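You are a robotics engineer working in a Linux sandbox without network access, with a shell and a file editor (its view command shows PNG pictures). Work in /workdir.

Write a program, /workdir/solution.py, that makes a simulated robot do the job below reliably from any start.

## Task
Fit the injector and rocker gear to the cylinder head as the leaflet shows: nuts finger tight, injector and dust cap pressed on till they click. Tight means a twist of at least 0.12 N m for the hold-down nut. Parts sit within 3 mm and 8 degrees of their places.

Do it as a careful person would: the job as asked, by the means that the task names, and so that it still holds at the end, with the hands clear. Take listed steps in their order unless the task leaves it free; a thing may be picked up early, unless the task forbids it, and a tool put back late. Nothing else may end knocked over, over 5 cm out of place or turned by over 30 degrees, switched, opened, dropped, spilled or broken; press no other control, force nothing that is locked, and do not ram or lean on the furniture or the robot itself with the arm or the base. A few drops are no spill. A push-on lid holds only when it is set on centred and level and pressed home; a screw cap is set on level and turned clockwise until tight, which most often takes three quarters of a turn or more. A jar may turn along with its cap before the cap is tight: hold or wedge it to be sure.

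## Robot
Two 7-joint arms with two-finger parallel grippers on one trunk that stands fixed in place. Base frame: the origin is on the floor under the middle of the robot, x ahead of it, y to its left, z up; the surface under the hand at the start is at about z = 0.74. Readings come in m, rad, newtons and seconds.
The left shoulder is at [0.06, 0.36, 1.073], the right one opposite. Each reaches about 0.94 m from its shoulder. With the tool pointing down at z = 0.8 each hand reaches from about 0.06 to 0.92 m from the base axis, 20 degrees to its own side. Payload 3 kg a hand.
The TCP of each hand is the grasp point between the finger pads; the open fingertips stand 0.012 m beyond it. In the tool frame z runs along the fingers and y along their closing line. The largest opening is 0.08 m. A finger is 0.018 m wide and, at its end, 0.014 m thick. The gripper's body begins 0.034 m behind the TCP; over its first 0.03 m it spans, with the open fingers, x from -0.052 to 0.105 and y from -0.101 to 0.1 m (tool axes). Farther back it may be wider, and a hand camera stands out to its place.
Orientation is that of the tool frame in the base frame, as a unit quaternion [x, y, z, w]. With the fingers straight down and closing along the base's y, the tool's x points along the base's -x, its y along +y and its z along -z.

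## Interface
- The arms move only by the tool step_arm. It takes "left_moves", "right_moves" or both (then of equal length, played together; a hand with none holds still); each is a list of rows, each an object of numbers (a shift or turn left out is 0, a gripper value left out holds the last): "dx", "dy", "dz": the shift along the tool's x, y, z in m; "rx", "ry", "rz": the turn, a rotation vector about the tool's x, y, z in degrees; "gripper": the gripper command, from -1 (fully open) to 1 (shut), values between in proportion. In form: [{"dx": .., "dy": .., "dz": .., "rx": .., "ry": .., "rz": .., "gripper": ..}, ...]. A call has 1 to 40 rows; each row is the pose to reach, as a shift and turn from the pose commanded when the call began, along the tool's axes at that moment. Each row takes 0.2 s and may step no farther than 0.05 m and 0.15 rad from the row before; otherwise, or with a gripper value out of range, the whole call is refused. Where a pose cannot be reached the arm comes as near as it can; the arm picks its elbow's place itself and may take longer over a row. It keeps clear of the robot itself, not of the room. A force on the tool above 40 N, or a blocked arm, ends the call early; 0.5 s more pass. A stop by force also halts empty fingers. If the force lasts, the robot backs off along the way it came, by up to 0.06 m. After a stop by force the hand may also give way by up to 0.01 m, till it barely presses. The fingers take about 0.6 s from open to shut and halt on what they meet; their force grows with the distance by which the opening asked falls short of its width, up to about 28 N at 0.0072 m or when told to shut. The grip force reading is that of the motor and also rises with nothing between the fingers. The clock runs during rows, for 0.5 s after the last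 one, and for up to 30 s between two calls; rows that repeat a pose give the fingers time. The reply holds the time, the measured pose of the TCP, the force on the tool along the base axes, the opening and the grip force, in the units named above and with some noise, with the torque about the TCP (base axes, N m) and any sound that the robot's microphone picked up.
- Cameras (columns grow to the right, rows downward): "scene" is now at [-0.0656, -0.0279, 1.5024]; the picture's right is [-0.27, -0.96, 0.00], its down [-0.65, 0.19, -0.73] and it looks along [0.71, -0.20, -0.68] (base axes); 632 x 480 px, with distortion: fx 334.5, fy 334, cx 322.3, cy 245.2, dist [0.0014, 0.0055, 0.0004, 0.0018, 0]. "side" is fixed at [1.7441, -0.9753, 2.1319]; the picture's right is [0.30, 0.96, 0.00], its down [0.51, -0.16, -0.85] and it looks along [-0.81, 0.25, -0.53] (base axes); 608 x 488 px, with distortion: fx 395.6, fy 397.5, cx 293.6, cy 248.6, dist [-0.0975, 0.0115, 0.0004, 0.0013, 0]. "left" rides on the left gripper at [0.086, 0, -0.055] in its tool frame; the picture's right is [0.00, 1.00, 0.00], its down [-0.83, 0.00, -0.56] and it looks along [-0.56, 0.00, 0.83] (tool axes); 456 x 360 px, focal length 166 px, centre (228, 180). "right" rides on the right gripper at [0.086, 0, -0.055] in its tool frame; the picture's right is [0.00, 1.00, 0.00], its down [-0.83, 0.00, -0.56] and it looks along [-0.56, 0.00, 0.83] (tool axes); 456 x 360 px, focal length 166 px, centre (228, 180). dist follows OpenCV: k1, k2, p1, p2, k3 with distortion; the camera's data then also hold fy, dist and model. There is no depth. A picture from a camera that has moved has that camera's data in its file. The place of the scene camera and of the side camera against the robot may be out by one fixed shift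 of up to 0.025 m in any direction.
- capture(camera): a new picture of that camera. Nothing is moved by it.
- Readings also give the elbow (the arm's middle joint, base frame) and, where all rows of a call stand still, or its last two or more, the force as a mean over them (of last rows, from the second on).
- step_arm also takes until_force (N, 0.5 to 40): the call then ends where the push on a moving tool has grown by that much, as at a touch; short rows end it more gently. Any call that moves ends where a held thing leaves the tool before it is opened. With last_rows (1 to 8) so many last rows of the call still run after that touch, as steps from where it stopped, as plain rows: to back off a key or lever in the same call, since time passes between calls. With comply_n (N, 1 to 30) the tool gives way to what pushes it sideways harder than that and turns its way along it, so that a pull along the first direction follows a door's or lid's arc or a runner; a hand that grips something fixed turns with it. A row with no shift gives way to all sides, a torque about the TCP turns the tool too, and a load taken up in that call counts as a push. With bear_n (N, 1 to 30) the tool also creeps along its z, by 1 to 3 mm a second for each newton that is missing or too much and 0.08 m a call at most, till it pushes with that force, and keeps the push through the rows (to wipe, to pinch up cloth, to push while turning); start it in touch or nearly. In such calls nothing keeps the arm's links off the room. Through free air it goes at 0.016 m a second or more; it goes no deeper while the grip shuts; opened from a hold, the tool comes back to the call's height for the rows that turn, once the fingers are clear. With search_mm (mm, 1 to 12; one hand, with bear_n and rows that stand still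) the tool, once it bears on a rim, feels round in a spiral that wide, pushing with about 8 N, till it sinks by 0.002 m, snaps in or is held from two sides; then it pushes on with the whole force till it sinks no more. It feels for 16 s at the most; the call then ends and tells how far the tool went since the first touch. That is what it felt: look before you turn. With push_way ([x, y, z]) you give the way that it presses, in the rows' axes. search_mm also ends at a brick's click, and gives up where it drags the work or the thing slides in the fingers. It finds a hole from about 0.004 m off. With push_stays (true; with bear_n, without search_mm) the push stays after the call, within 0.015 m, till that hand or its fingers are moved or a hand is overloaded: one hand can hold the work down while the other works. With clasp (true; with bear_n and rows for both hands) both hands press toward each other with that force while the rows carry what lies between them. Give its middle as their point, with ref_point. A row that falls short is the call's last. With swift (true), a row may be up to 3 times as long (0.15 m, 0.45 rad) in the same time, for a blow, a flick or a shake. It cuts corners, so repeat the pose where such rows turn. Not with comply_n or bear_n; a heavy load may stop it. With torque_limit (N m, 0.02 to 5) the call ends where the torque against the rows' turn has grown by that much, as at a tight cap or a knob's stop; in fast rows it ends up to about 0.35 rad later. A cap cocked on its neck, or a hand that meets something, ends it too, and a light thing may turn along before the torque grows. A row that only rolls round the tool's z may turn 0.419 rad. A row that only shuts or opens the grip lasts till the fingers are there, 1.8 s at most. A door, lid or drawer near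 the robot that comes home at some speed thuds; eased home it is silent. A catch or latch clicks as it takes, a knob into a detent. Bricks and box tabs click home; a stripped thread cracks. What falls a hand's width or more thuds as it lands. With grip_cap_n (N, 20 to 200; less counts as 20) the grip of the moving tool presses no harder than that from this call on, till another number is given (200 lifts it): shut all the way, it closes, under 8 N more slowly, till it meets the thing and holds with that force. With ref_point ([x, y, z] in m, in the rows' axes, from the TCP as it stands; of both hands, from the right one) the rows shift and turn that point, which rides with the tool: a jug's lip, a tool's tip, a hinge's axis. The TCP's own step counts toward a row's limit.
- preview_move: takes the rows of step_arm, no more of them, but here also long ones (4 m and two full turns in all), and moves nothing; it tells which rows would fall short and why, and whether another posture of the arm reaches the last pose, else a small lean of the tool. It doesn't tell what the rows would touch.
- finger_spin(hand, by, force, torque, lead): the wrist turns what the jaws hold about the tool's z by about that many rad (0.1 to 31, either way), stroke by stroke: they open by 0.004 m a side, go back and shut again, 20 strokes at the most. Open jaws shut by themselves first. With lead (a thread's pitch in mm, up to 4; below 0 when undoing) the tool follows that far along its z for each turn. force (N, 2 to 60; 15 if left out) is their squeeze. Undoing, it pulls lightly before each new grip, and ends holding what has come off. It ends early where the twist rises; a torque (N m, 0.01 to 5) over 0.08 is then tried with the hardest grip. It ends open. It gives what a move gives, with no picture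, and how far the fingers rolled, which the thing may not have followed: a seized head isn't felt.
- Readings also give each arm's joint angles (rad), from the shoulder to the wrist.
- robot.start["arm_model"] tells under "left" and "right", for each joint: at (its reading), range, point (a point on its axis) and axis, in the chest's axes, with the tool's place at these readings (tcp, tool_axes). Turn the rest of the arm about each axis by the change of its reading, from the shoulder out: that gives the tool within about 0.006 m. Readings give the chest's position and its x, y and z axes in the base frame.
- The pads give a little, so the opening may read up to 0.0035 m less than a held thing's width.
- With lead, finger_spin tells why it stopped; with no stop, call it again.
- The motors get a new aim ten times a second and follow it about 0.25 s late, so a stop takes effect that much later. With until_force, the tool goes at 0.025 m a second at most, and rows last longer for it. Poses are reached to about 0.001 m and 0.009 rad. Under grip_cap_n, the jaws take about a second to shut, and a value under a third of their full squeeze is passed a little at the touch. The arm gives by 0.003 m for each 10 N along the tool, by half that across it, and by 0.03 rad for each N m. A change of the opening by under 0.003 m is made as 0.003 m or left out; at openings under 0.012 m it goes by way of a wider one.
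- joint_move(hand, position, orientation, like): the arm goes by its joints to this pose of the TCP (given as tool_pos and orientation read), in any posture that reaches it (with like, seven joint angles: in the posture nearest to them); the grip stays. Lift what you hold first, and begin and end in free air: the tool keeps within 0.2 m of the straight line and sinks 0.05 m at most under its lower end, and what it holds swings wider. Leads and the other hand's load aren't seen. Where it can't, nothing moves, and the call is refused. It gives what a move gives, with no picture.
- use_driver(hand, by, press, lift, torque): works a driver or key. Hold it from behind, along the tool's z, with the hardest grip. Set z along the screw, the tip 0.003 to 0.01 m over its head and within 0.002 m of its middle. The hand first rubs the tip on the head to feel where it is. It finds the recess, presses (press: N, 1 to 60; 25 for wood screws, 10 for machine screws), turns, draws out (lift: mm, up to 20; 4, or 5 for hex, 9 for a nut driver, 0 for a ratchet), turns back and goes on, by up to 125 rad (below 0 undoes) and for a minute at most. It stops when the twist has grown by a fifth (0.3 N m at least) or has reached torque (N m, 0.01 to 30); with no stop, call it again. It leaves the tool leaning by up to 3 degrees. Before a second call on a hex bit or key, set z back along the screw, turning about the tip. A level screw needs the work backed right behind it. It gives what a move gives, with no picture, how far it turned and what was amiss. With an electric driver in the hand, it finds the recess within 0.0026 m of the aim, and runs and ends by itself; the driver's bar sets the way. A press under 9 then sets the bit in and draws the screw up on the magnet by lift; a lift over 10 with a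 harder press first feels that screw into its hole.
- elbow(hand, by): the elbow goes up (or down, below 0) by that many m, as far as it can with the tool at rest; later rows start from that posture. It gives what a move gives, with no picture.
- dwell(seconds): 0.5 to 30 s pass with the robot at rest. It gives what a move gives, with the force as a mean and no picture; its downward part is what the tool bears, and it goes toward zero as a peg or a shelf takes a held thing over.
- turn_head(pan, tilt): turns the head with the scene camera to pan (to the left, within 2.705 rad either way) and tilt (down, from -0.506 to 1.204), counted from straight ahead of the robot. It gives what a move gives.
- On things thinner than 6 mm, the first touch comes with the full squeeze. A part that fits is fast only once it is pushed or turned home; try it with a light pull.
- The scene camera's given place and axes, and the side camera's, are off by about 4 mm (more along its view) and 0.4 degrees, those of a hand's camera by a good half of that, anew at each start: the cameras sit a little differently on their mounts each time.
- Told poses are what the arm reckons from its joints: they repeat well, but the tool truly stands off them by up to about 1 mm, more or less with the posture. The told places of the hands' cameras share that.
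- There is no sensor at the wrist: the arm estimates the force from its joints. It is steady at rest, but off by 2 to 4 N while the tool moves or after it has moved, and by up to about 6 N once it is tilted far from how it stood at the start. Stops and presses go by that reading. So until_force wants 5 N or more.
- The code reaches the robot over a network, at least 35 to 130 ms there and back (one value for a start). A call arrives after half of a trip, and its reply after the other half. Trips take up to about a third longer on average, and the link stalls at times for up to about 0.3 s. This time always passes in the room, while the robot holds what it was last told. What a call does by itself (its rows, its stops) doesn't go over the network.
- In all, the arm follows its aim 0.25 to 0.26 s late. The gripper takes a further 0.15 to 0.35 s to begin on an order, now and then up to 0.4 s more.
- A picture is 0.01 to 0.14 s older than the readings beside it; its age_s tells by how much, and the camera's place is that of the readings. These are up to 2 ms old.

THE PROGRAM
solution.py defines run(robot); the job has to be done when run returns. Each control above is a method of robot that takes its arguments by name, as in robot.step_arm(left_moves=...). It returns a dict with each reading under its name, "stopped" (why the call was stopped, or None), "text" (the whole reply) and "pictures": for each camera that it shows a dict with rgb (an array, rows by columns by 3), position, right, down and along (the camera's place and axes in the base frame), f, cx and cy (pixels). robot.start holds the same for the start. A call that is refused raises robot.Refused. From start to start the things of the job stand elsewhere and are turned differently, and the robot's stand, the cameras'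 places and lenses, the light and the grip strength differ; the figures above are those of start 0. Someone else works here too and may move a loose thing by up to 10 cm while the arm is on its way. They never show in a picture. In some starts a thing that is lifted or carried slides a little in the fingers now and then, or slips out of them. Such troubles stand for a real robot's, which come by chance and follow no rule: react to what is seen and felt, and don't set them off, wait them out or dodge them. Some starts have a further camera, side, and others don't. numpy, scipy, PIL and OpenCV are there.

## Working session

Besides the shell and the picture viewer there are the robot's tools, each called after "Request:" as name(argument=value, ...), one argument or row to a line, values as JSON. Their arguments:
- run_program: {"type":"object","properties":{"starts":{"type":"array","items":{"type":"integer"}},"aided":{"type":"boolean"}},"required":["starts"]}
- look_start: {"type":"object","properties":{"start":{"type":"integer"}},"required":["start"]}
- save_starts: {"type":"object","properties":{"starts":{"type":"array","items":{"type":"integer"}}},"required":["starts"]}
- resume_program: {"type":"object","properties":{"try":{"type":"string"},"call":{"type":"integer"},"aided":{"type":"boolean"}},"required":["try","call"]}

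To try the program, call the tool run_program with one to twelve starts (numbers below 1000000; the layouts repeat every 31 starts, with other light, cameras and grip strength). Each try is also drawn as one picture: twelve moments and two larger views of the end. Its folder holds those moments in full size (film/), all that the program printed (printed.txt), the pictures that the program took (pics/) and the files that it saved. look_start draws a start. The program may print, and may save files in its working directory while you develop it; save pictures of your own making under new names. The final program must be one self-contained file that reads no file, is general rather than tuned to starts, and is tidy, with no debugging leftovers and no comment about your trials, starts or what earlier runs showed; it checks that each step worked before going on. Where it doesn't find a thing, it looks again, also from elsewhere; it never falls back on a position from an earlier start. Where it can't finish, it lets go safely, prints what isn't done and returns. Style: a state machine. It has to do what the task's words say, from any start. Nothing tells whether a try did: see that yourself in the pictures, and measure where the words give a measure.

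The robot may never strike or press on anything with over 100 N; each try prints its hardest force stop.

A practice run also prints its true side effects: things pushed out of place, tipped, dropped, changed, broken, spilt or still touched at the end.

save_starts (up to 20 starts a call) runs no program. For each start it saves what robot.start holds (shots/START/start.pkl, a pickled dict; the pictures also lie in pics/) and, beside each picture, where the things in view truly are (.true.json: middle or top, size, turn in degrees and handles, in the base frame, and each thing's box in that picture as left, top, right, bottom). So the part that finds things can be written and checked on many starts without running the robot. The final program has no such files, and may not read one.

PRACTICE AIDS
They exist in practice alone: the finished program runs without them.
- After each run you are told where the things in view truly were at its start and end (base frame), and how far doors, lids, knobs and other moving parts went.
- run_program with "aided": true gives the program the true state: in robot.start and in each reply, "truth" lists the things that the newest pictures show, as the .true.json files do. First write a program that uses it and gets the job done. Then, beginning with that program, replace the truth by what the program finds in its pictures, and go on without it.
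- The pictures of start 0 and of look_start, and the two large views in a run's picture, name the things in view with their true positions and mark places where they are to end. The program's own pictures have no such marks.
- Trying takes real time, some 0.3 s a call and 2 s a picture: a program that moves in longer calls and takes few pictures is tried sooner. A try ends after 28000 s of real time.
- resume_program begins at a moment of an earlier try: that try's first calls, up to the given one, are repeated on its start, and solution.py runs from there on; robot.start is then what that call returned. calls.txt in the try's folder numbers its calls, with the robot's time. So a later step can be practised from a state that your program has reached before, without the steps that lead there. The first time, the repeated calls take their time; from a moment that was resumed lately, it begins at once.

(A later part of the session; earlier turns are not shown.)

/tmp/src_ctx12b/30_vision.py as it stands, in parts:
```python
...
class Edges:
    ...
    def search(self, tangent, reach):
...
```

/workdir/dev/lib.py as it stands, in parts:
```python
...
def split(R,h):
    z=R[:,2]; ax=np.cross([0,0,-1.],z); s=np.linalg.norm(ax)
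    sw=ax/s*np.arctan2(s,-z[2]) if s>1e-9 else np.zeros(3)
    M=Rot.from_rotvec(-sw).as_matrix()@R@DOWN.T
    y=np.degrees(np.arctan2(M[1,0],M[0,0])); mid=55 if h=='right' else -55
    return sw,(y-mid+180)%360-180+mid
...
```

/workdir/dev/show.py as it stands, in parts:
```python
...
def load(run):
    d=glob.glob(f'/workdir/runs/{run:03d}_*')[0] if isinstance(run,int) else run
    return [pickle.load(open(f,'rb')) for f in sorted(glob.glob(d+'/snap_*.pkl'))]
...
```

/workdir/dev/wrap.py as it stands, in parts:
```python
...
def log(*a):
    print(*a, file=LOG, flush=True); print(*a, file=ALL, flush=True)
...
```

View /workdir/runs/038_start347/film.png

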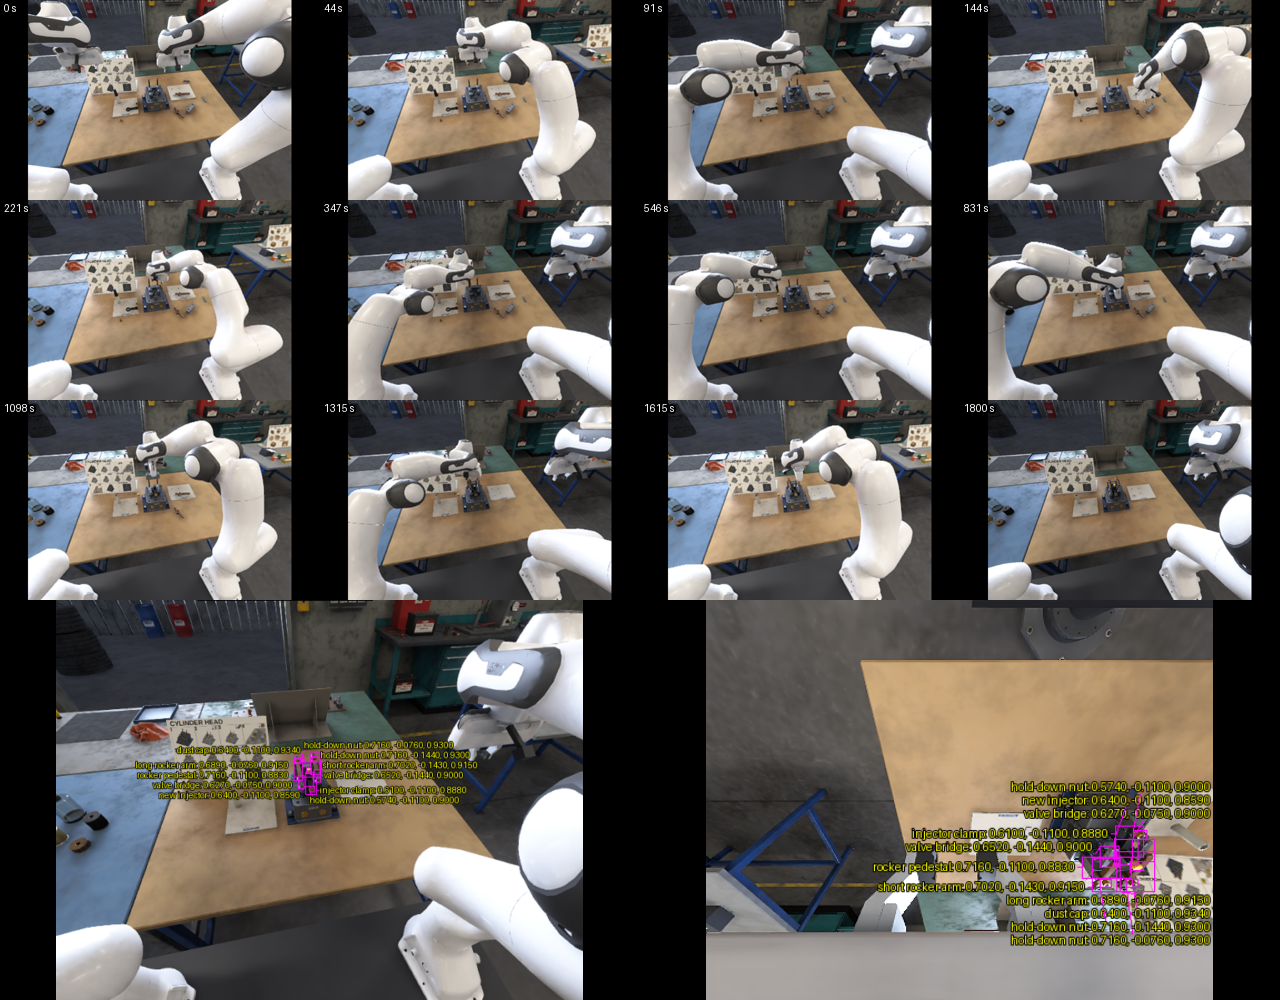

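```bash
cd /workdir && cat > /tmp/slips.py <<'E'
import glob,re,pickle,numpy as np
L=pickle.load(open('/workdir/dev/layouts.pkl','rb')); n=0; near=[]; runs=0; fails=[]
for f in sorted(glob.glob('/workdir/runs/0*_start*/log.txt')):
    run=f.split('/')[-2]
    if int(run[:3]) in (36,37) or int(run[:3])<14: continue
    t=open(f).read(); 
    if 'CHAOS' in t.upper(): continue
    runs+=1; head=L[int(run.split('start')[1])%31][0][:3,3]*1000; st=''
    ok='== finish []' in t
    if not ok: fails.append(run)
    for l in t.split('\n'):
        if l.startswith('== '): st=l.split('#')[0][3:]
        if 'held thing left' in l and l.startswith('  #'):
            p=np.array(re.search(r'pos=\[(.*?)\]',l)[1].split(),float); d=p-head; n+=1
            if abs(d[0])<140 and abs(d[1])<140 or (d[0]>0 and abs(d[1])<140): near.append((run,st,d.round(),ok))
print(runs,'runs',n,'slips'); 
for x in near: print(*x)
print(fails)
E
python3 /tmp/slips.py
```

```text
132 runs 51 slips
014_start7 align [pedestal]  [ 97.   6. 278.] False
024_start166 align [pedestal]  [ -24. -106.  232.] False
024_start169 align [short rocker]  [-138.  -62.  130.] True
024_start182 align [left bridge]  [-122.  -49.  196.] True
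029_start222 align [right bridge]  [-116.  -33.  182.] True
033_start312 push_out [injector]  [133. -71. 133.] False
034_start343 align [clamp nut]  [-73. 102. 137.] False
035_start323 align [short rocker]  [106. -99. 188.] True
035_start323 align [right rocker nut]  [-105.   99.  150.] True
['014_start0', '014_start3', '014_start7', '015_start5', '016_start5', '017_start7', '018_start31', '018_start35', '018_start38', '018_start39', '018_start40', '018_start42', '018_start43', '018_start44', '018_start46', '018_start47', '018_start49', '019_start8', '020_start32', '020_start33', '020_start37', '020_start41', '020_start45', '020_start53', '020_start57', '020_start62', '020_start69', '021_start62', '022_start107', '022_start119', '022_start120', '022_start99', '023_start124', '023_start128', '023_start130', '023_start131', '023_start132', '023_start133', '023_start135', '023_start138', '023_start150', '023_start151', '024_start159', '024_start161', '024_start162', '024_start166', '024_start181', '025_start161', '025_start205', '026_start205', '026_start207', '033_start312', '034_start304', '034_start337', '034_start338', '034_start343', '034_start374', '034_start405', '035_start316', '035_start321']
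```

```bash
cd /workdir && sed -n 76,270p src/10_geometry.py; cat src/20_parts.py src/35_atlas.py
```

```text
def gap(first, second):
    """The distance between the origins of two poses."""
    return np.linalg.norm(first[:3, 3] - second[:3, 3])


def angle_between(first, second):
    return np.linalg.norm(turn_of(inverse(first) @ second))


def is_near(first, second, distance, angle):
    return gap(first, second) < distance and angle_between(first, second) < angle


def by_cost(option):
    return option[0]


# ---------------------------------------------------------------- shapes

ALONG_Y = spin(x=np.pi / 2)
ALONG_X = pose(turn=np.array([[0.0, 0, 1], [1, 0, 0], [0, 1, 0]]))


def circle(radius, x=0.0, y=0.0, corners=32):
    angles = np.arange(corners) * 2 * np.pi / corners
    return np.c_[x + radius * np.cos(angles), y + radius * np.sin(angles)]


def oblong(x0, x1, y0, y1, radius=0.0):
    if not radius:
        return np.array([(x0, y0), (x1, y0), (x1, y1), (x0, y1)], float)
    centres = [(x1 - radius, y1 - radius), (x0 + radius, y1 - radius),
               (x0 + radius, y0 + radius), (x1 - radius, y0 + radius)]
    angles = np.linspace(0, np.pi / 2, 6)
    return np.array([(x + radius * np.cos(a + k * np.pi / 2), y + radius * np.sin(a + k * np.pi / 2))
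                     for k, (x, y) in enumerate(centres) for a in angles])


class Solid:
    """A convex prism, given in millimetres by its anticlockwise outline and two heights."""

    def __init__(self, outline, z0, z1, place=np.eye(4)):
        outline = np.asarray(outline, float)
        count = len(outline)
        sides = unit(np.roll(outline, -1, 0) - outline)
        self.low = carry(place, np.c_[outline, np.full(count, z0)]) * MM
        self.high = carry(place, np.c_[outline, np.full(count, z1)]) * MM
        self.axis = place[:3, 2]
        self.sides = np.c_[sides[:, 1], -sides[:, 0], np.zeros(count)] @ place[:3, :3].T
        self.normals = np.vstack([self.sides, self.axis, -self.axis])
        self.offsets = (self.normals * np.vstack([self.low, self.high[:1], self.low[:1]])).sum(1)
        self.corners = np.vstack([self.low, self.high])
        self.centre = self.corners.mean(0)
        self.radius = np.linalg.norm(self.corners - self.centre, axis=1).max()

    def distance(self, points):
        """A lower bound of the distance to the solid; below zero inside it."""
        return (points @ self.normals.T - self.offsets).max(1)

    def hides(self, eye, points, skin):
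        """Which points lie behind the solid, grown by skin, as seen from the eye."""
        rays = points - eye
        hidden = np.zeros(len(points), bool)
        off_axis = np.linalg.norm(np.cross(unit(rays), self.centre - eye), axis=1)
        near = np.flatnonzero(off_axis < self.radius + 2 * abs(skin))
        if len(near):
            rate = rays[near] @ self.normals.T
            rate[np.abs(rate) < 1e-12] = 1e-12
            crossing = (self.offsets + skin - self.normals @ eye) / rate
            enter = np.where(rate < 0, crossing, 0).max(1)
            leave = np.where(rate > 0, crossing, 1).min(1)
            hidden[near] = np.maximum(enter, 0) < np.minimum(leave, 1)
        return hidden

    def top(self, places):
        """The height of the upper surface over each of the places (x, y)."""
        upward = self.normals[:, 2] > 0.02
        normals = self.normals[upward]
        heights = (self.offsets[upward] - places @ normals[:, :2].T) / normals[:, 2]
        return np.clip(heights.min(-1), self.corners[:, 2].min(), self.corners[:, 2].max())

    def moved(self, frame):
        twin = copy.copy(self)
        twin.corners, twin.normals = carry(frame, self.corners), self.normals @ frame[:3, :3].T
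        twin.offsets = self.offsets + twin.normals @ frame[:3, 3]
        return twin

    def skin(self, spacing):
        """Points all over the surface."""
        def steps(length):
            return np.linspace(0, 1, int(np.linalg.norm(length, axis=-1).max() / spacing) + 2)[:, None]
        ring = np.vstack([a + steps(b - a)[:-1] * (b - a) for a, b in zip(self.low, np.roll(self.low, -1, 0))])
        rise, spokes = self.high[0] - self.low[0], ring - self.low.mean(0)
        walls = (ring + steps(rise)[:, None] * rise).reshape(-1, 3)
        floor = (ring - steps(spokes)[1:, None] * spokes).reshape(-1, 3)
        points = np.vstack([walls, floor, floor + rise])
        return points[np.unique(np.round(points / spacing * 1.5), axis=0, return_index=True)[1]]

    def edges(self):
        """Each edge as its two ends and the normals of the two faces that meet there."""
        count = len(self.low)
        for k in range(count):
            after = (k + 1) % count
            yield self.low[k], self.low[after], self.sides[k], -self.axis
            yield self.high[k], self.high[after], self.sides[k], self.axis
            yield self.low[k], self.high[k], self.sides[k - 1], self.sides[k]


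def box(x0, x1, y0, y1, z0, z1, radius=0.0):
    return Solid(oblong(x0, x1, y0, y1, radius), z0, z1)


def rod(diameter, z0, z1, x=0.0, y=0.0, place=np.eye(4), corners=32):
    return Solid(circle(diameter / 2, x, y, corners), z0, z1, place)


def rim(diameter, z, x=0.0, y=0.0, facing=1.0):
    """The edges of a round hole in a level face."""
    ring = np.c_[circle(diameter / 2, x, y, 24), np.full(24, z)] * MM
    return [(ring[k - 1], ring[k], facing * UP, facing * UP) for k in range(24)]


class Shape:
    """A rigid body: its solids, and points strewn along the edges that a camera can see.

    Hulls are solids whose edges do not show, and guards are room that the hands keep out of."""

    def __init__(self, solids, rims=(), hulls=(), spacing=1.5 * MM, guards=()):
        self.solids, self.guards = list(solids) + list(hulls), list(guards)
        self.holes = [np.array([edge[0] for edge in edges]) for edges in rims]
        edges = [edge for solid in solids for edge in solid.edges()] + [e for r in rims for e in r]
        start, end, first, second = (np.array(column) for column in zip(*edges))
        lengths = np.linalg.norm(end - start, axis=1)
        counts = self.share_out(lengths, spacing)
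        which = np.repeat(np.arange(len(edges)), counts)
        along = np.concatenate([(np.arange(n) + 0.5) / n for n in counts])
        points = start[which] + (end - start)[which] * along[:, None]
        first, second = first[which], second[which]
        keep = self.exposed(points, first, second)
        self.points, self.first, self.second = points[keep], first[keep], second[keep]
        self.tangents = unit(end - start)[which][keep]
        self.lengths = (lengths / counts)[which][keep]
        bend = (self.first * self.second).sum(1)
        self.sharp = (bend < 0.9) | (bend > 1 - 1e-9)
        self.corners = np.vstack([solid.corners for solid in solids])
        self.middle = (self.corners.min(0) + self.corners.max(0)) / 2

    @staticmethod
    def share_out(lengths, spacing):
        return np.maximum(np.round(lengths / spacing), 1).astype(int)

    def exposed(self, points, first, second):
        """Drops points that are buried in a solid or lie where two faces run on flush."""
        def inside(direction):
            return self.distance(points + 0.2 * MM * direction) < -0.02 * MM
        crease = np.abs((first * second).sum(1)) < 0.9
        one, other, both = inside(first - second), inside(second - first), inside(first + second)
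        return ~np.where(crease, (one & other) | ((one | other) & ~both), both)

    def skin(self, spacing):
        """Points all over the surface, but for the mouths of the holes."""
        points = np.vstack([solid.skin(spacing) for solid in self.solids])
        for ring in self.holes:
            points = points[np.linalg.norm(points - ring.mean(0), axis=1) > np.ptp(ring[:, 0]) / 2 + 0.5 * MM]
        return points

    def distance(self, points):
        return np.min([solid.distance(points) for solid in self.solids], axis=0)

    def hides(self, eye, points, skin):
        hidden = np.zeros(len(points), bool)
        for solid in self.solids:
            hidden[~hidden] = solid.hides(eye, points[~hidden], skin)
        return hidden

    def seen_from(self, eye):
        """The indices of the edge points that show, and which of them are on an outline."""
        to_eye = unit(eye - self.points)
        one, other = (to_eye * self.first).sum(1), (to_eye * self.second).sum(1)
        outline = one * other < 0
        shown = np.flatnonzero(outline | (self.sharp & (one > 0.05) & (other > 0.05)))
        shown = shown[~self.hides(eye, self.points[shown], -0.25 * MM)]
        return shown, outline[shown]


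def grounded(shape, frame):
    """The pose, raised or lowered until the shape's lowest corner is at height nought."""
    return raised(frame, -carry(frame, shape.corners)[:, 2].min())


# ---------------------------------------------------------------- the work

TABLE = 0.74
BOARD = 8 * MM
DOWN = spin(y=np.pi)
UPRIGHT, ON_SIDE, ON_OTHER_SIDE, ON_BACK = (spin(x=roll * DEG) for roll in (0, 90, -90, 180))
ON_END = spin(y=90 * DEG)
TILTS = (0, 20, 32, 90, 108)
VALVES = ((14, 34), (-38, 34), (38, -34), (-14, -34))


def head_shape():
    """The cylinder head; its origin is on the table under the injector bore."""
    solids = [box(-90, 110, -76, 76, 94, 104.2, 17.8), box(-92, 112, -108, 108, 0, 8.5),
              rod(32, 102, 124), box(60, 93, -54, 54, 102, 121),
              rod(24.3, 102, 142.3, -66), rod(9.5, 142.3, 169, -66)]
    hulls = [box(-89, 109, -75, 75, 8, 94, 18)]
    for y in (34, -34):
        solids.append(rod(8.9, 121, 200, 76, y))
    for x, y in VALVES:
        solids += [rod(28.5, 144.7, 147.7, x, y), rod(7.2, 147.7, 157.5, x, y)]
        hulls.append(rod(28, 102, 144.7, x, y, corners=12))
    rims = [rim(18.6, 124), rim(14.5, 104.2, -70, 56), rim(14.5, 104.2, -70, -56)]
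    guards = [box(-90, 110, -76, 76, 0, 104), box(-25, 70, -82, 82, 0, 80),
              box(-64, -36, -104, 104, 0, 32), box(56, 84, -104, 104, 0, 32)]
    return Shape(solids, rims, hulls, 2.5 * MM, guards)


def rocker_shape(length):
    arm = [(-length - 7, 17.1), (-10, 10.7), (-10, 22), (-length - 1, 23.4), (-length - 7, 21.7)]
    tail = [(10, 10.7), (42, 14.8), (42, 20.6), (10, 22)]
    return Shape([box(-11.6, 11.6, -14, 14, 0, 23, 2), rod(17, -16.2, 16.2, 0, 12.4, ALONG_Y),
                  Solid(arm, -7.5, 7.5, ALONG_Y), Solid(tail, -7.5, 7.5, ALONG_Y),
                  rod(8, 6, 30, 35), rod(12.6, 20.6, 26.4, 35), rod(12, 7.5, 11.5, -length)],
                 [rim(10.6, 23), rim(10.6, 0, facing=-1)], [rod(7, 11.5, 18, -length, corners=8)])


def board_shape(half_x, half_y, *solids):
    return Shape([box(-half_x, half_x, -half_y, half_y, 0, 8), *solids], spacing=4 * MM)


def marks_of(board):
    """The label and the rim of a board, which look much like the edges of a part."""
    x, y, _ = board.corners.max(0) / MM
    return Shape([box(-x, 14 - x, -31, 31, 7, 8), box(-x, 1 - x, -y, y, 0, 8), box(x - 1, x, -y, y, 0, 8),
                  box(-x, x, -y, 1 - y, 0, 8), box(-x, x, y - 1, y, 0, 8)], spacing=0.1)


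def table_edges():
    """Short strips along the edges of the table, in the head's frame."""
    return ([box(x - 8, x + 8, y, y + 100, -5, 0) for x in (-390, 428) for y in range(-600, 600, 100)]
            + [box(x, x + 100, y - 11, y + 11, -5, 0) for x in range(-390, 400, 100) for y in (-610, 610)])


class Pinch:
    """A way to hold a part: the point between the pads, the jaws' heading and the part's width.

    A pinch that is not firm serves only to move the part to a better place. One with a roll takes a part that
    has fallen over by so much. The part may be let go at any of the tilts about the jaws, or leant back by topple,
    which turns it over. Twist is the angle from which the shutting jaws still draw the part square."""

    def __init__(self, x, z, width, heading=0.0, cost=0.0, y=0.0, twist=60, firm=True, tilts=(0,), roll=0, topple=0):
        self.frame = shift(x * MM, y * MM, z * MM) @ spin(x=-roll * DEG) @ spin(z=heading * DEG)
        self.width, self.twist, self.roll, self.topple = width * MM, twist * DEG, roll * DEG, topple * DEG
        self.firm, self.tilts, self.tips = firm and not roll, tilts, any(tilts)
        self.cost = cost + 32 * (bool(roll) and not self.tips)


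def rocker_pinches(*along_arm):
    return ([Pinch(0, 10, 32.4, twist=0)] + [Pinch(x, 15, 15, cost=0.5 + abs(x) / 25) for x in (25, *along_arm)]
            + [Pinch(0, 10, 35, heading, 3, twist=0, firm=False) for heading in (42, -42)]
            + [Pinch(0, 12, 23.2, 90, 3, y, twist=0, firm=False, tilts=TILTS) for y in (12.8, -12.8)]
            + [Pinch(x, z, width, 0, abs(x) / 10, y * roll / 90, twist=30, roll=roll) for roll in (90, -90)
               for x, y, z, width in ((0, 6, 11.5, 23), (-25, 2, 16.8, 10.3), (-50, 2, 18.5, 8.3))]
            + [Pinch(x, 16, 15, cost=abs(x) / 25, roll=180) for x in (25, -25, -50)])


class Kind:
    """A sort of part. It looks the same after a turn by period; a period of 0 means round.

    The first of its attitudes is the one in which it is taken from the table, the others are those after a fall."""

    def __init__(self, name, shape, period, pinches, attitudes=(UPRIGHT, ON_SIDE, ON_OTHER_SIDE, ON_BACK)):
        self.name, self.shape, self.period, self.pinches, self.attitudes = name, shape, period, pinches, attitudes
        self.turns = np.array([spin(z=turn) for turn in np.arange(0, 2 * np.pi - 1e-6, period or 15 * DEG)])
        self.skin = shape.skin(4 * MM)
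        self.centre = np.average([solid.centre for solid in shape.solids], 0,
                                 [np.ptp(solid.corners, axis=0).prod() for solid in shape.solids])
        self.size = np.ptp(shape.corners, axis=0)
        self.is_small = self.size.max() < 0.03
        self.reaches = (3, 2) if self.is_small else (6, 4, 3, 2)

    def headings(self, attitude, step):
        return np.arange(0, self.period if attitude is UPRIGHT else 2 * np.pi, step)


class Part:
    """A loose part and where it was last seen."""

    def __init__(self, kind, frame):
        self.kind, self.frame = kind, frame

    @property
    def middle(self):
        return carry(self.frame, self.kind.shape.middle)

    @property
    def in_tube(self):
        return self.kind is INJECTOR and lean_of(self.frame) < 0.5


HEAD = head_shape()
TUBE = Shape([rod(27, 8, 96)])
INJECTOR_BOARD = board_shape(95, 100)
ROCKER_BOARD = board_shape(100, 115, box(-49, -35, 64, 80, 8, 15.5), box(-25, -11, 0, 16, 8, 15.5),
                           rod(8, 8, 18, 45, 72), rod(8, 8, 18, 45, 8))
BOARDS = (INJECTOR_BOARD, ROCKER_BOARD)
MARKS = {HEAD: Shape(table_edges(), hulls=HEAD.solids, spacing=0.1), **{board: marks_of(board) for board in BOARDS}}
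LEAFLET = Shape([Solid([(0, 0), (193, 0), (152, 265), (149, 265)], -210, 210, ALONG_Y)], spacing=6 * MM)
INJECTOR = Kind("injector", Shape([rod(7, 0, 15), rod(18, 15, 84.9), rod(26, 84.9, 102.3),
                                   rod(19.3, 102.3, 146), rod(11.8, 146, 158)]),
                0, [Pinch(0, 125, 19.2, twist=0), Pinch(0, 136, 19.2, cost=1, twist=0)]
                + [Pinch(0, z, 18.5, 90, abs(z - 72) / 12, roll=90) for z in (72, 50, 115)], (ON_SIDE,))
CLAMP = Kind("clamp", Shape([rod(34.8, 0, 11.3), rod(25.8, 0, 11.3, -66), box(-56, -12, -8.5, 8.5, 0.5, 10.5)],
                            [rim(d, z, x, facing=side) for d, x in ((21, 0), (11, -66))
                             for z, side in ((11.3, 1), (0, -1))]),
             2 * np.pi, [Pinch(-35, 7, 17)]
             + [Pinch(x, 7, width, heading, 2, twist=0)
                for x, width in ((0, 34.8), (-66, 25.8)) for heading in range(0, 180, 30)]
             + [Pinch(x, 5.6, width, y=y, roll=90, topple=26) for x, y, width in ((-33, 3, 10), (0, 12, 11.3))],
             (UPRIGHT, ON_SIDE))
NUT = Kind("nut", Shape([rod(19.4, 0, 2.7), rod(17.3, 2.7, 12.6, corners=6)],
                        [rim(10.2, 12.6), rim(10.2, 0, facing=-1)], spacing=MM),
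           np.pi / 3, [Pinch(0, 7.5, 15, twist=30, tilts=TILTS), Pinch(0, 3, 19.4, roll=180)]
           + [Pinch(0, z, width, cost=2, twist=30, firm=False, tilts=TILTS) for z, width in ((9, 15), (4, 19.4))])
BRIDGE = Kind("bridge", Shape([box(-34, 34, -7.5, 7.5, 0, 11.2, 5.5), rod(14, 11.2, 14.2)],
                              [rim(8.5, 0, x, facing=-1) for x in (26, -26)]),
              np.pi, [Pinch(x, 7, 15, cost=abs(x) / 25) for x in (0, 10, -10, 20, -20)]
              + [Pinch(0, 7, 68, 90, 3, twist=0, tilts=TILTS)]
              + [Pinch(x, 5.6, width, cost=abs(x) / 10, roll=roll)
                 for x in (18, -18, 28, -28) for width, roll in ((11.2, 90), (15, 180))],
              (UPRIGHT, ON_SIDE, ON_BACK))
PEDESTAL = Kind("pedestal", Shape([box(-51.3, 51.3, -16.1, 16.1, 0, 38.5), box(-50.2, 50.2, 14.3, 16.5, 38.5, 42.9),
                                   box(-50.2, 50.2, -16.5, -14.3, 38.5, 42.9)],
                                  [rim(10.9, z, x, facing=side) for x in (33.8, -33.8)
                                   for z, side in ((38.5, 1), (0, -1))]),
                np.pi, [Pinch(x, 34, 33, cost=abs(x) / 8) for x in (0, 10, -10, 18, -18)]
                + [Pinch(x, z, width, 0, 2 + abs(x) / 10, y, twist=30, firm=False, tilts=tilts, roll=roll)
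                   for x in (20, -20, 34, -34)
                   for y, z, width, tilts, roll in ((0, 24, 33, (0, 20, 90), 0), (6, 21.4, 42.9, (90,), 90))]
                + [Pinch(x, z, width, 0, abs(x) / 8, y, roll=roll) for x in (0, 18, -18, 34, -34)
                   for y, z, width, roll in ((9, 21.4, 42.9, 90), (0, 8, 33, 180))],
                (UPRIGHT, ON_SIDE, ON_BACK, ON_END))
LONG_ROCKER = Kind("long rocker", rocker_shape(88), 2 * np.pi, rocker_pinches(-25, -50, -75))
SHORT_ROCKER = Kind("short rocker", rocker_shape(64), 2 * np.pi, rocker_pinches(-25, -50))
CAP = Kind("dust cap", Shape([rod(17.5, 0, 14.5)], [rim(12, 0, facing=-1)], spacing=MM),
           0, [Pinch(0, 7.5, 17.5, twist=0, tilts=TILTS), Pinch(0, 7, 17.5, twist=0, roll=180)])


class Step:
    """One picture of the leaflet: a part, its seat on the head and how it is made fast.

    The part meets its counterpart at entry above the seat, and the hand lowers it freely to rest above it.
    The hand may be pitched against the part by so many degrees."""

    def __init__(self, name, kind, seat, entry, rest=0.0, finish=None, heading=0.0, pitch=25):
        self.name, self.kind, self.finish, self.pitch = name, kind, finish, pitch * DEG
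        self.seat = shift(*np.array(seat) * MM) @ spin(z=heading)
        self.entry, self.rest = entry * MM, rest * MM


STEPS = (
    Step("injector", INJECTOR, (0, 0, 40), 84, 2, "press", pitch=50),
    Step("clamp", CLAMP, (0, 0, 142), 56, 4),
    Step("clamp nut", NUT, (-66, 0, 154), 15, 8.5, "tighten", pitch=5),
    Step("left bridge", BRIDGE, (-12, 34, 153), 5),
    Step("right bridge", BRIDGE, (12, -34, 153), 5),
    Step("pedestal", PEDESTAL, (76, 0, 121.5), 79, 6, heading=np.pi / 2),
    Step("long rocker", LONG_ROCKER, (76, 34, 160.5), 40),
    Step("short rocker", SHORT_ROCKER, (76, -34, 160.5), 40),
    Step("left rocker nut", NUT, (76, 34, 184), 16, 8.5, "tighten", pitch=5),
    Step("right rocker nut", NUT, (76, -34, 184), 16, 8.5, "tighten", pitch=5),
    Step("dust cap", CAP, (0, 0, 186), 12, 2, "press"),
)


# ---------------------------------------------------------------- finding things on the table

class Atlas:
    """Pictures laid onto level planes over the table, in which the outlines of things are sought.

    The things' middles lie within half of the centre, and they reach no farther than radius."""

    def __init__(self, views, bodies, centre, half, radius, cell=2.5 * MM):
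        self.views, self.cell, self.layer, self.margin = views, cell, 1.6 * cell, int(radius / cell) + 1
        axes = [np.arange(c - h - radius, c + h + radius, cell, dtype=np.float32) for c, h in zip(centre, half)]
        self.places = np.stack(np.meshgrid(*axes, indexing="ij"), -1)
        self.middles = self.places[self.margin:-self.margin, self.margin:-self.margin]
        self.free = [view.free_pixels(bodies) for view in views]
        self.layers = {}

    def laid(self, height):
        """Each picture's colours on a level plane, and how much each cell of it is worth."""
        points = np.dstack([self.places, np.full(self.places.shape[:2], height, np.float32)])
        for view, free in zip(self.views, self.free):
            local = cv2.transform(points, inverse(view.camera)[:3])
            pixels = view.pixels(local).astype(np.float32)
            drop = view.camera[2, 3] - height
            sharpness = (drop / np.maximum(local[..., 2], 0.02) / np.linalg.norm(local, axis=2)) ** 2
            worth = cv2.remap(free, pixels, None, cv2.INTER_NEAREST) * (local[..., 2] > 0.03) * sharpness
            if worth.any():
                yield cv2.remap(view.rgb, pixels, None, cv2.INTER_LINEAR).astype(np.float32), worth.astype(np.float32)

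    def edges(self, layer):
        """The direction of the edges on a layer, as cosine and sine of twice their angle."""
        if layer not in self.layers:
            total, weight = np.zeros((2, *self.places.shape[:2]), np.float32), 0.5
            for colours, worth in self.laid(TABLE + layer * self.layer):
                tones = np.sqrt(colours + 10)
                along_x, along_y = (cv2.Sobel(tones, -1, *order) for order in ((0, 1), (1, 0)))
                xx, yy, xy = (cv2.transform(product, np.ones((1, 3)))
                              for product in (along_x ** 2, along_y ** 2, along_x * along_y))
                total += np.array([xx - yy, 2 * xy]) * (worth / (xx + yy + 25))
                weight = weight + worth
            self.layers[layer] = total / weight
        return self.layers[layer]

    def yellowness(self, height):
        """How much less blue than green a level plane shows, compared with most of it."""
        total, weight = np.zeros(self.places.shape[:2], np.float32), 0.3
        for colours, worth in self.laid(height):
            tint = np.log((colours[..., 1] + 12) / (colours[..., 2] + 12))
            total += (tint - np.percentile(tint[worth > 0.1 * worth.max()], 60)) * worth
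            weight = weight + worth
        return total / weight

    def summed(self, field, points, weights):
        """The weighted sum of the field over the points, as they are moved to each cell."""
        rows, columns = self.middles.shape[:2]
        total = np.zeros((rows, columns), np.float32)
        for (row, column), weight in zip(np.round(points[:, :2] / self.cell).astype(int) + self.margin, weights):
            cv2.scaleAdd(field[row:row + rows, column:column + columns], weight, total, total)
        return total

    def votes(self, shape, frame):
        """How well the shape's upper edges and round flanks match the pictures if it is moved to each cell."""
        up = frame[2, :3]
        one, other = shape.first @ up, shape.second @ up
        upper = np.where(shape.sharp, np.maximum(one, other) > 0.45, one * other < -1e-4)
        points = carry(frame, shape.points[upper])
        across = shape.tangents[upper] @ frame[:2, :3].T
        angles, lengths = np.arctan2(across[:, 0], -across[:, 1]), shape.lengths[upper]
        layers = np.round((points[:, 2] - TABLE) / self.layer).astype(int)
        return sum(self.summed(field, points[layers == layer], (lengths * wave(2 * angles))[layers == layer])
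                   for layer in np.unique(layers)
                   for field, wave in zip(self.edges(layer), (np.cos, np.sin))) / lengths.sum()

    def best(self, frames, merit_of, count):
        """The merits and poses of the best places to which one of the frames can be moved."""
        merit = np.full(self.middles.shape[:2], -1, np.float32)
        which = np.zeros(merit.shape, int)
        for index, frame in enumerate(frames):
            votes = merit_of(frame)
            which[votes > merit] = index
            merit = np.maximum(merit, votes)
        size = 2 * int(12 * MM / self.cell) + 1
        tops = np.argwhere((merit >= cv2.dilate(merit, np.ones((size, size)))) & (merit > 0))
        tops = sorted(map(tuple, tops), key=lambda cell: -merit[cell])[:count]
        return [(merit[cell], shift(*self.middles[cell]) @ frames[which[cell]]) for cell in tops]

    def outlines(self, shape, headings, count=1, attitude=UPRIGHT, floors=(TABLE,)):
        """The likeliest poses of a shape that lies in that attitude on one of the floors."""
        lying = grounded(shape, attitude @ shift(*-shape.middle))
        frames = [shift(z=floor) @ spin(z=heading) @ lying for floor in floors for heading in headings]
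        return [frame for _, frame in self.best(frames, functools.partial(self.votes, shape), count)]

    def yellow_spots(self, count):
        """The middles of small yellow things."""
        def merit_of(frame):
            blurred = cv2.GaussianBlur(np.maximum(self.yellowness(frame[2, 3]), 0), (0, 0), 5 * MM / self.cell)
            return blurred[self.margin:-self.margin, self.margin:-self.margin]
        frames = [shift(z=TABLE + height * MM) for height in (7, 11, 15)]
        return [frame[:3, 3] for merit, frame in self.best(frames, merit_of, count) if merit > 0.08]

    def paper_edges(self, width, headings, count):
        """The poses of straight edges behind which the wood gives way to paper of that width."""
        paleness = -self.yellowness(TABLE)
        along = np.arange(-width / 2 - 0.04, width / 2 + 0.04, self.cell)
        strips = np.array([(x, y, 0) for x in np.array([-9, -5, 5, 9]) * MM for y in along])
        weights = np.sign(strips[:, 0]) * np.where(np.abs(strips[:, 1]) < width / 2, 1, -1) / len(along)
        frames = [shift(z=TABLE) @ spin(z=heading) for heading in headings]
        edges = self.best(frames, lambda frame: self.summed(paleness, carry(frame, strips), weights), count)
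        return [frame for _, frame in edges]
```

```bash
cd /workdir; ls; wc -l src/*.py; cat build.sh; diff -r src /tmp/src_ctx12b && echo same
```

```text
build.sh
dev
pics
runs
shots
solution.py
src
start0
view
    11 src/00_head.py
   263 src/10_geometry.py
   186 src/20_parts.py
   213 src/30_vision.py
   109 src/35_atlas.py
   179 src/37_locate.py
   248 src/40_arm.py
   284 src/50_plan.py
    94 src/55_bench.py
    96 src/57_rake.py
   526 src/60_job.py
  2209 total
#!/bin/bash
# usage: build.sh [dev files...]  -> solution.py
cd /workdir; cat src/*.py "$@" > solution.py; python3 -c "import ast;ast.parse(open('solution.py').read())" && wc -l solution.py
same
```

```bash
cd /workdir; ./build.sh dev/wrap.py
```

```text
2308 solution.py
```

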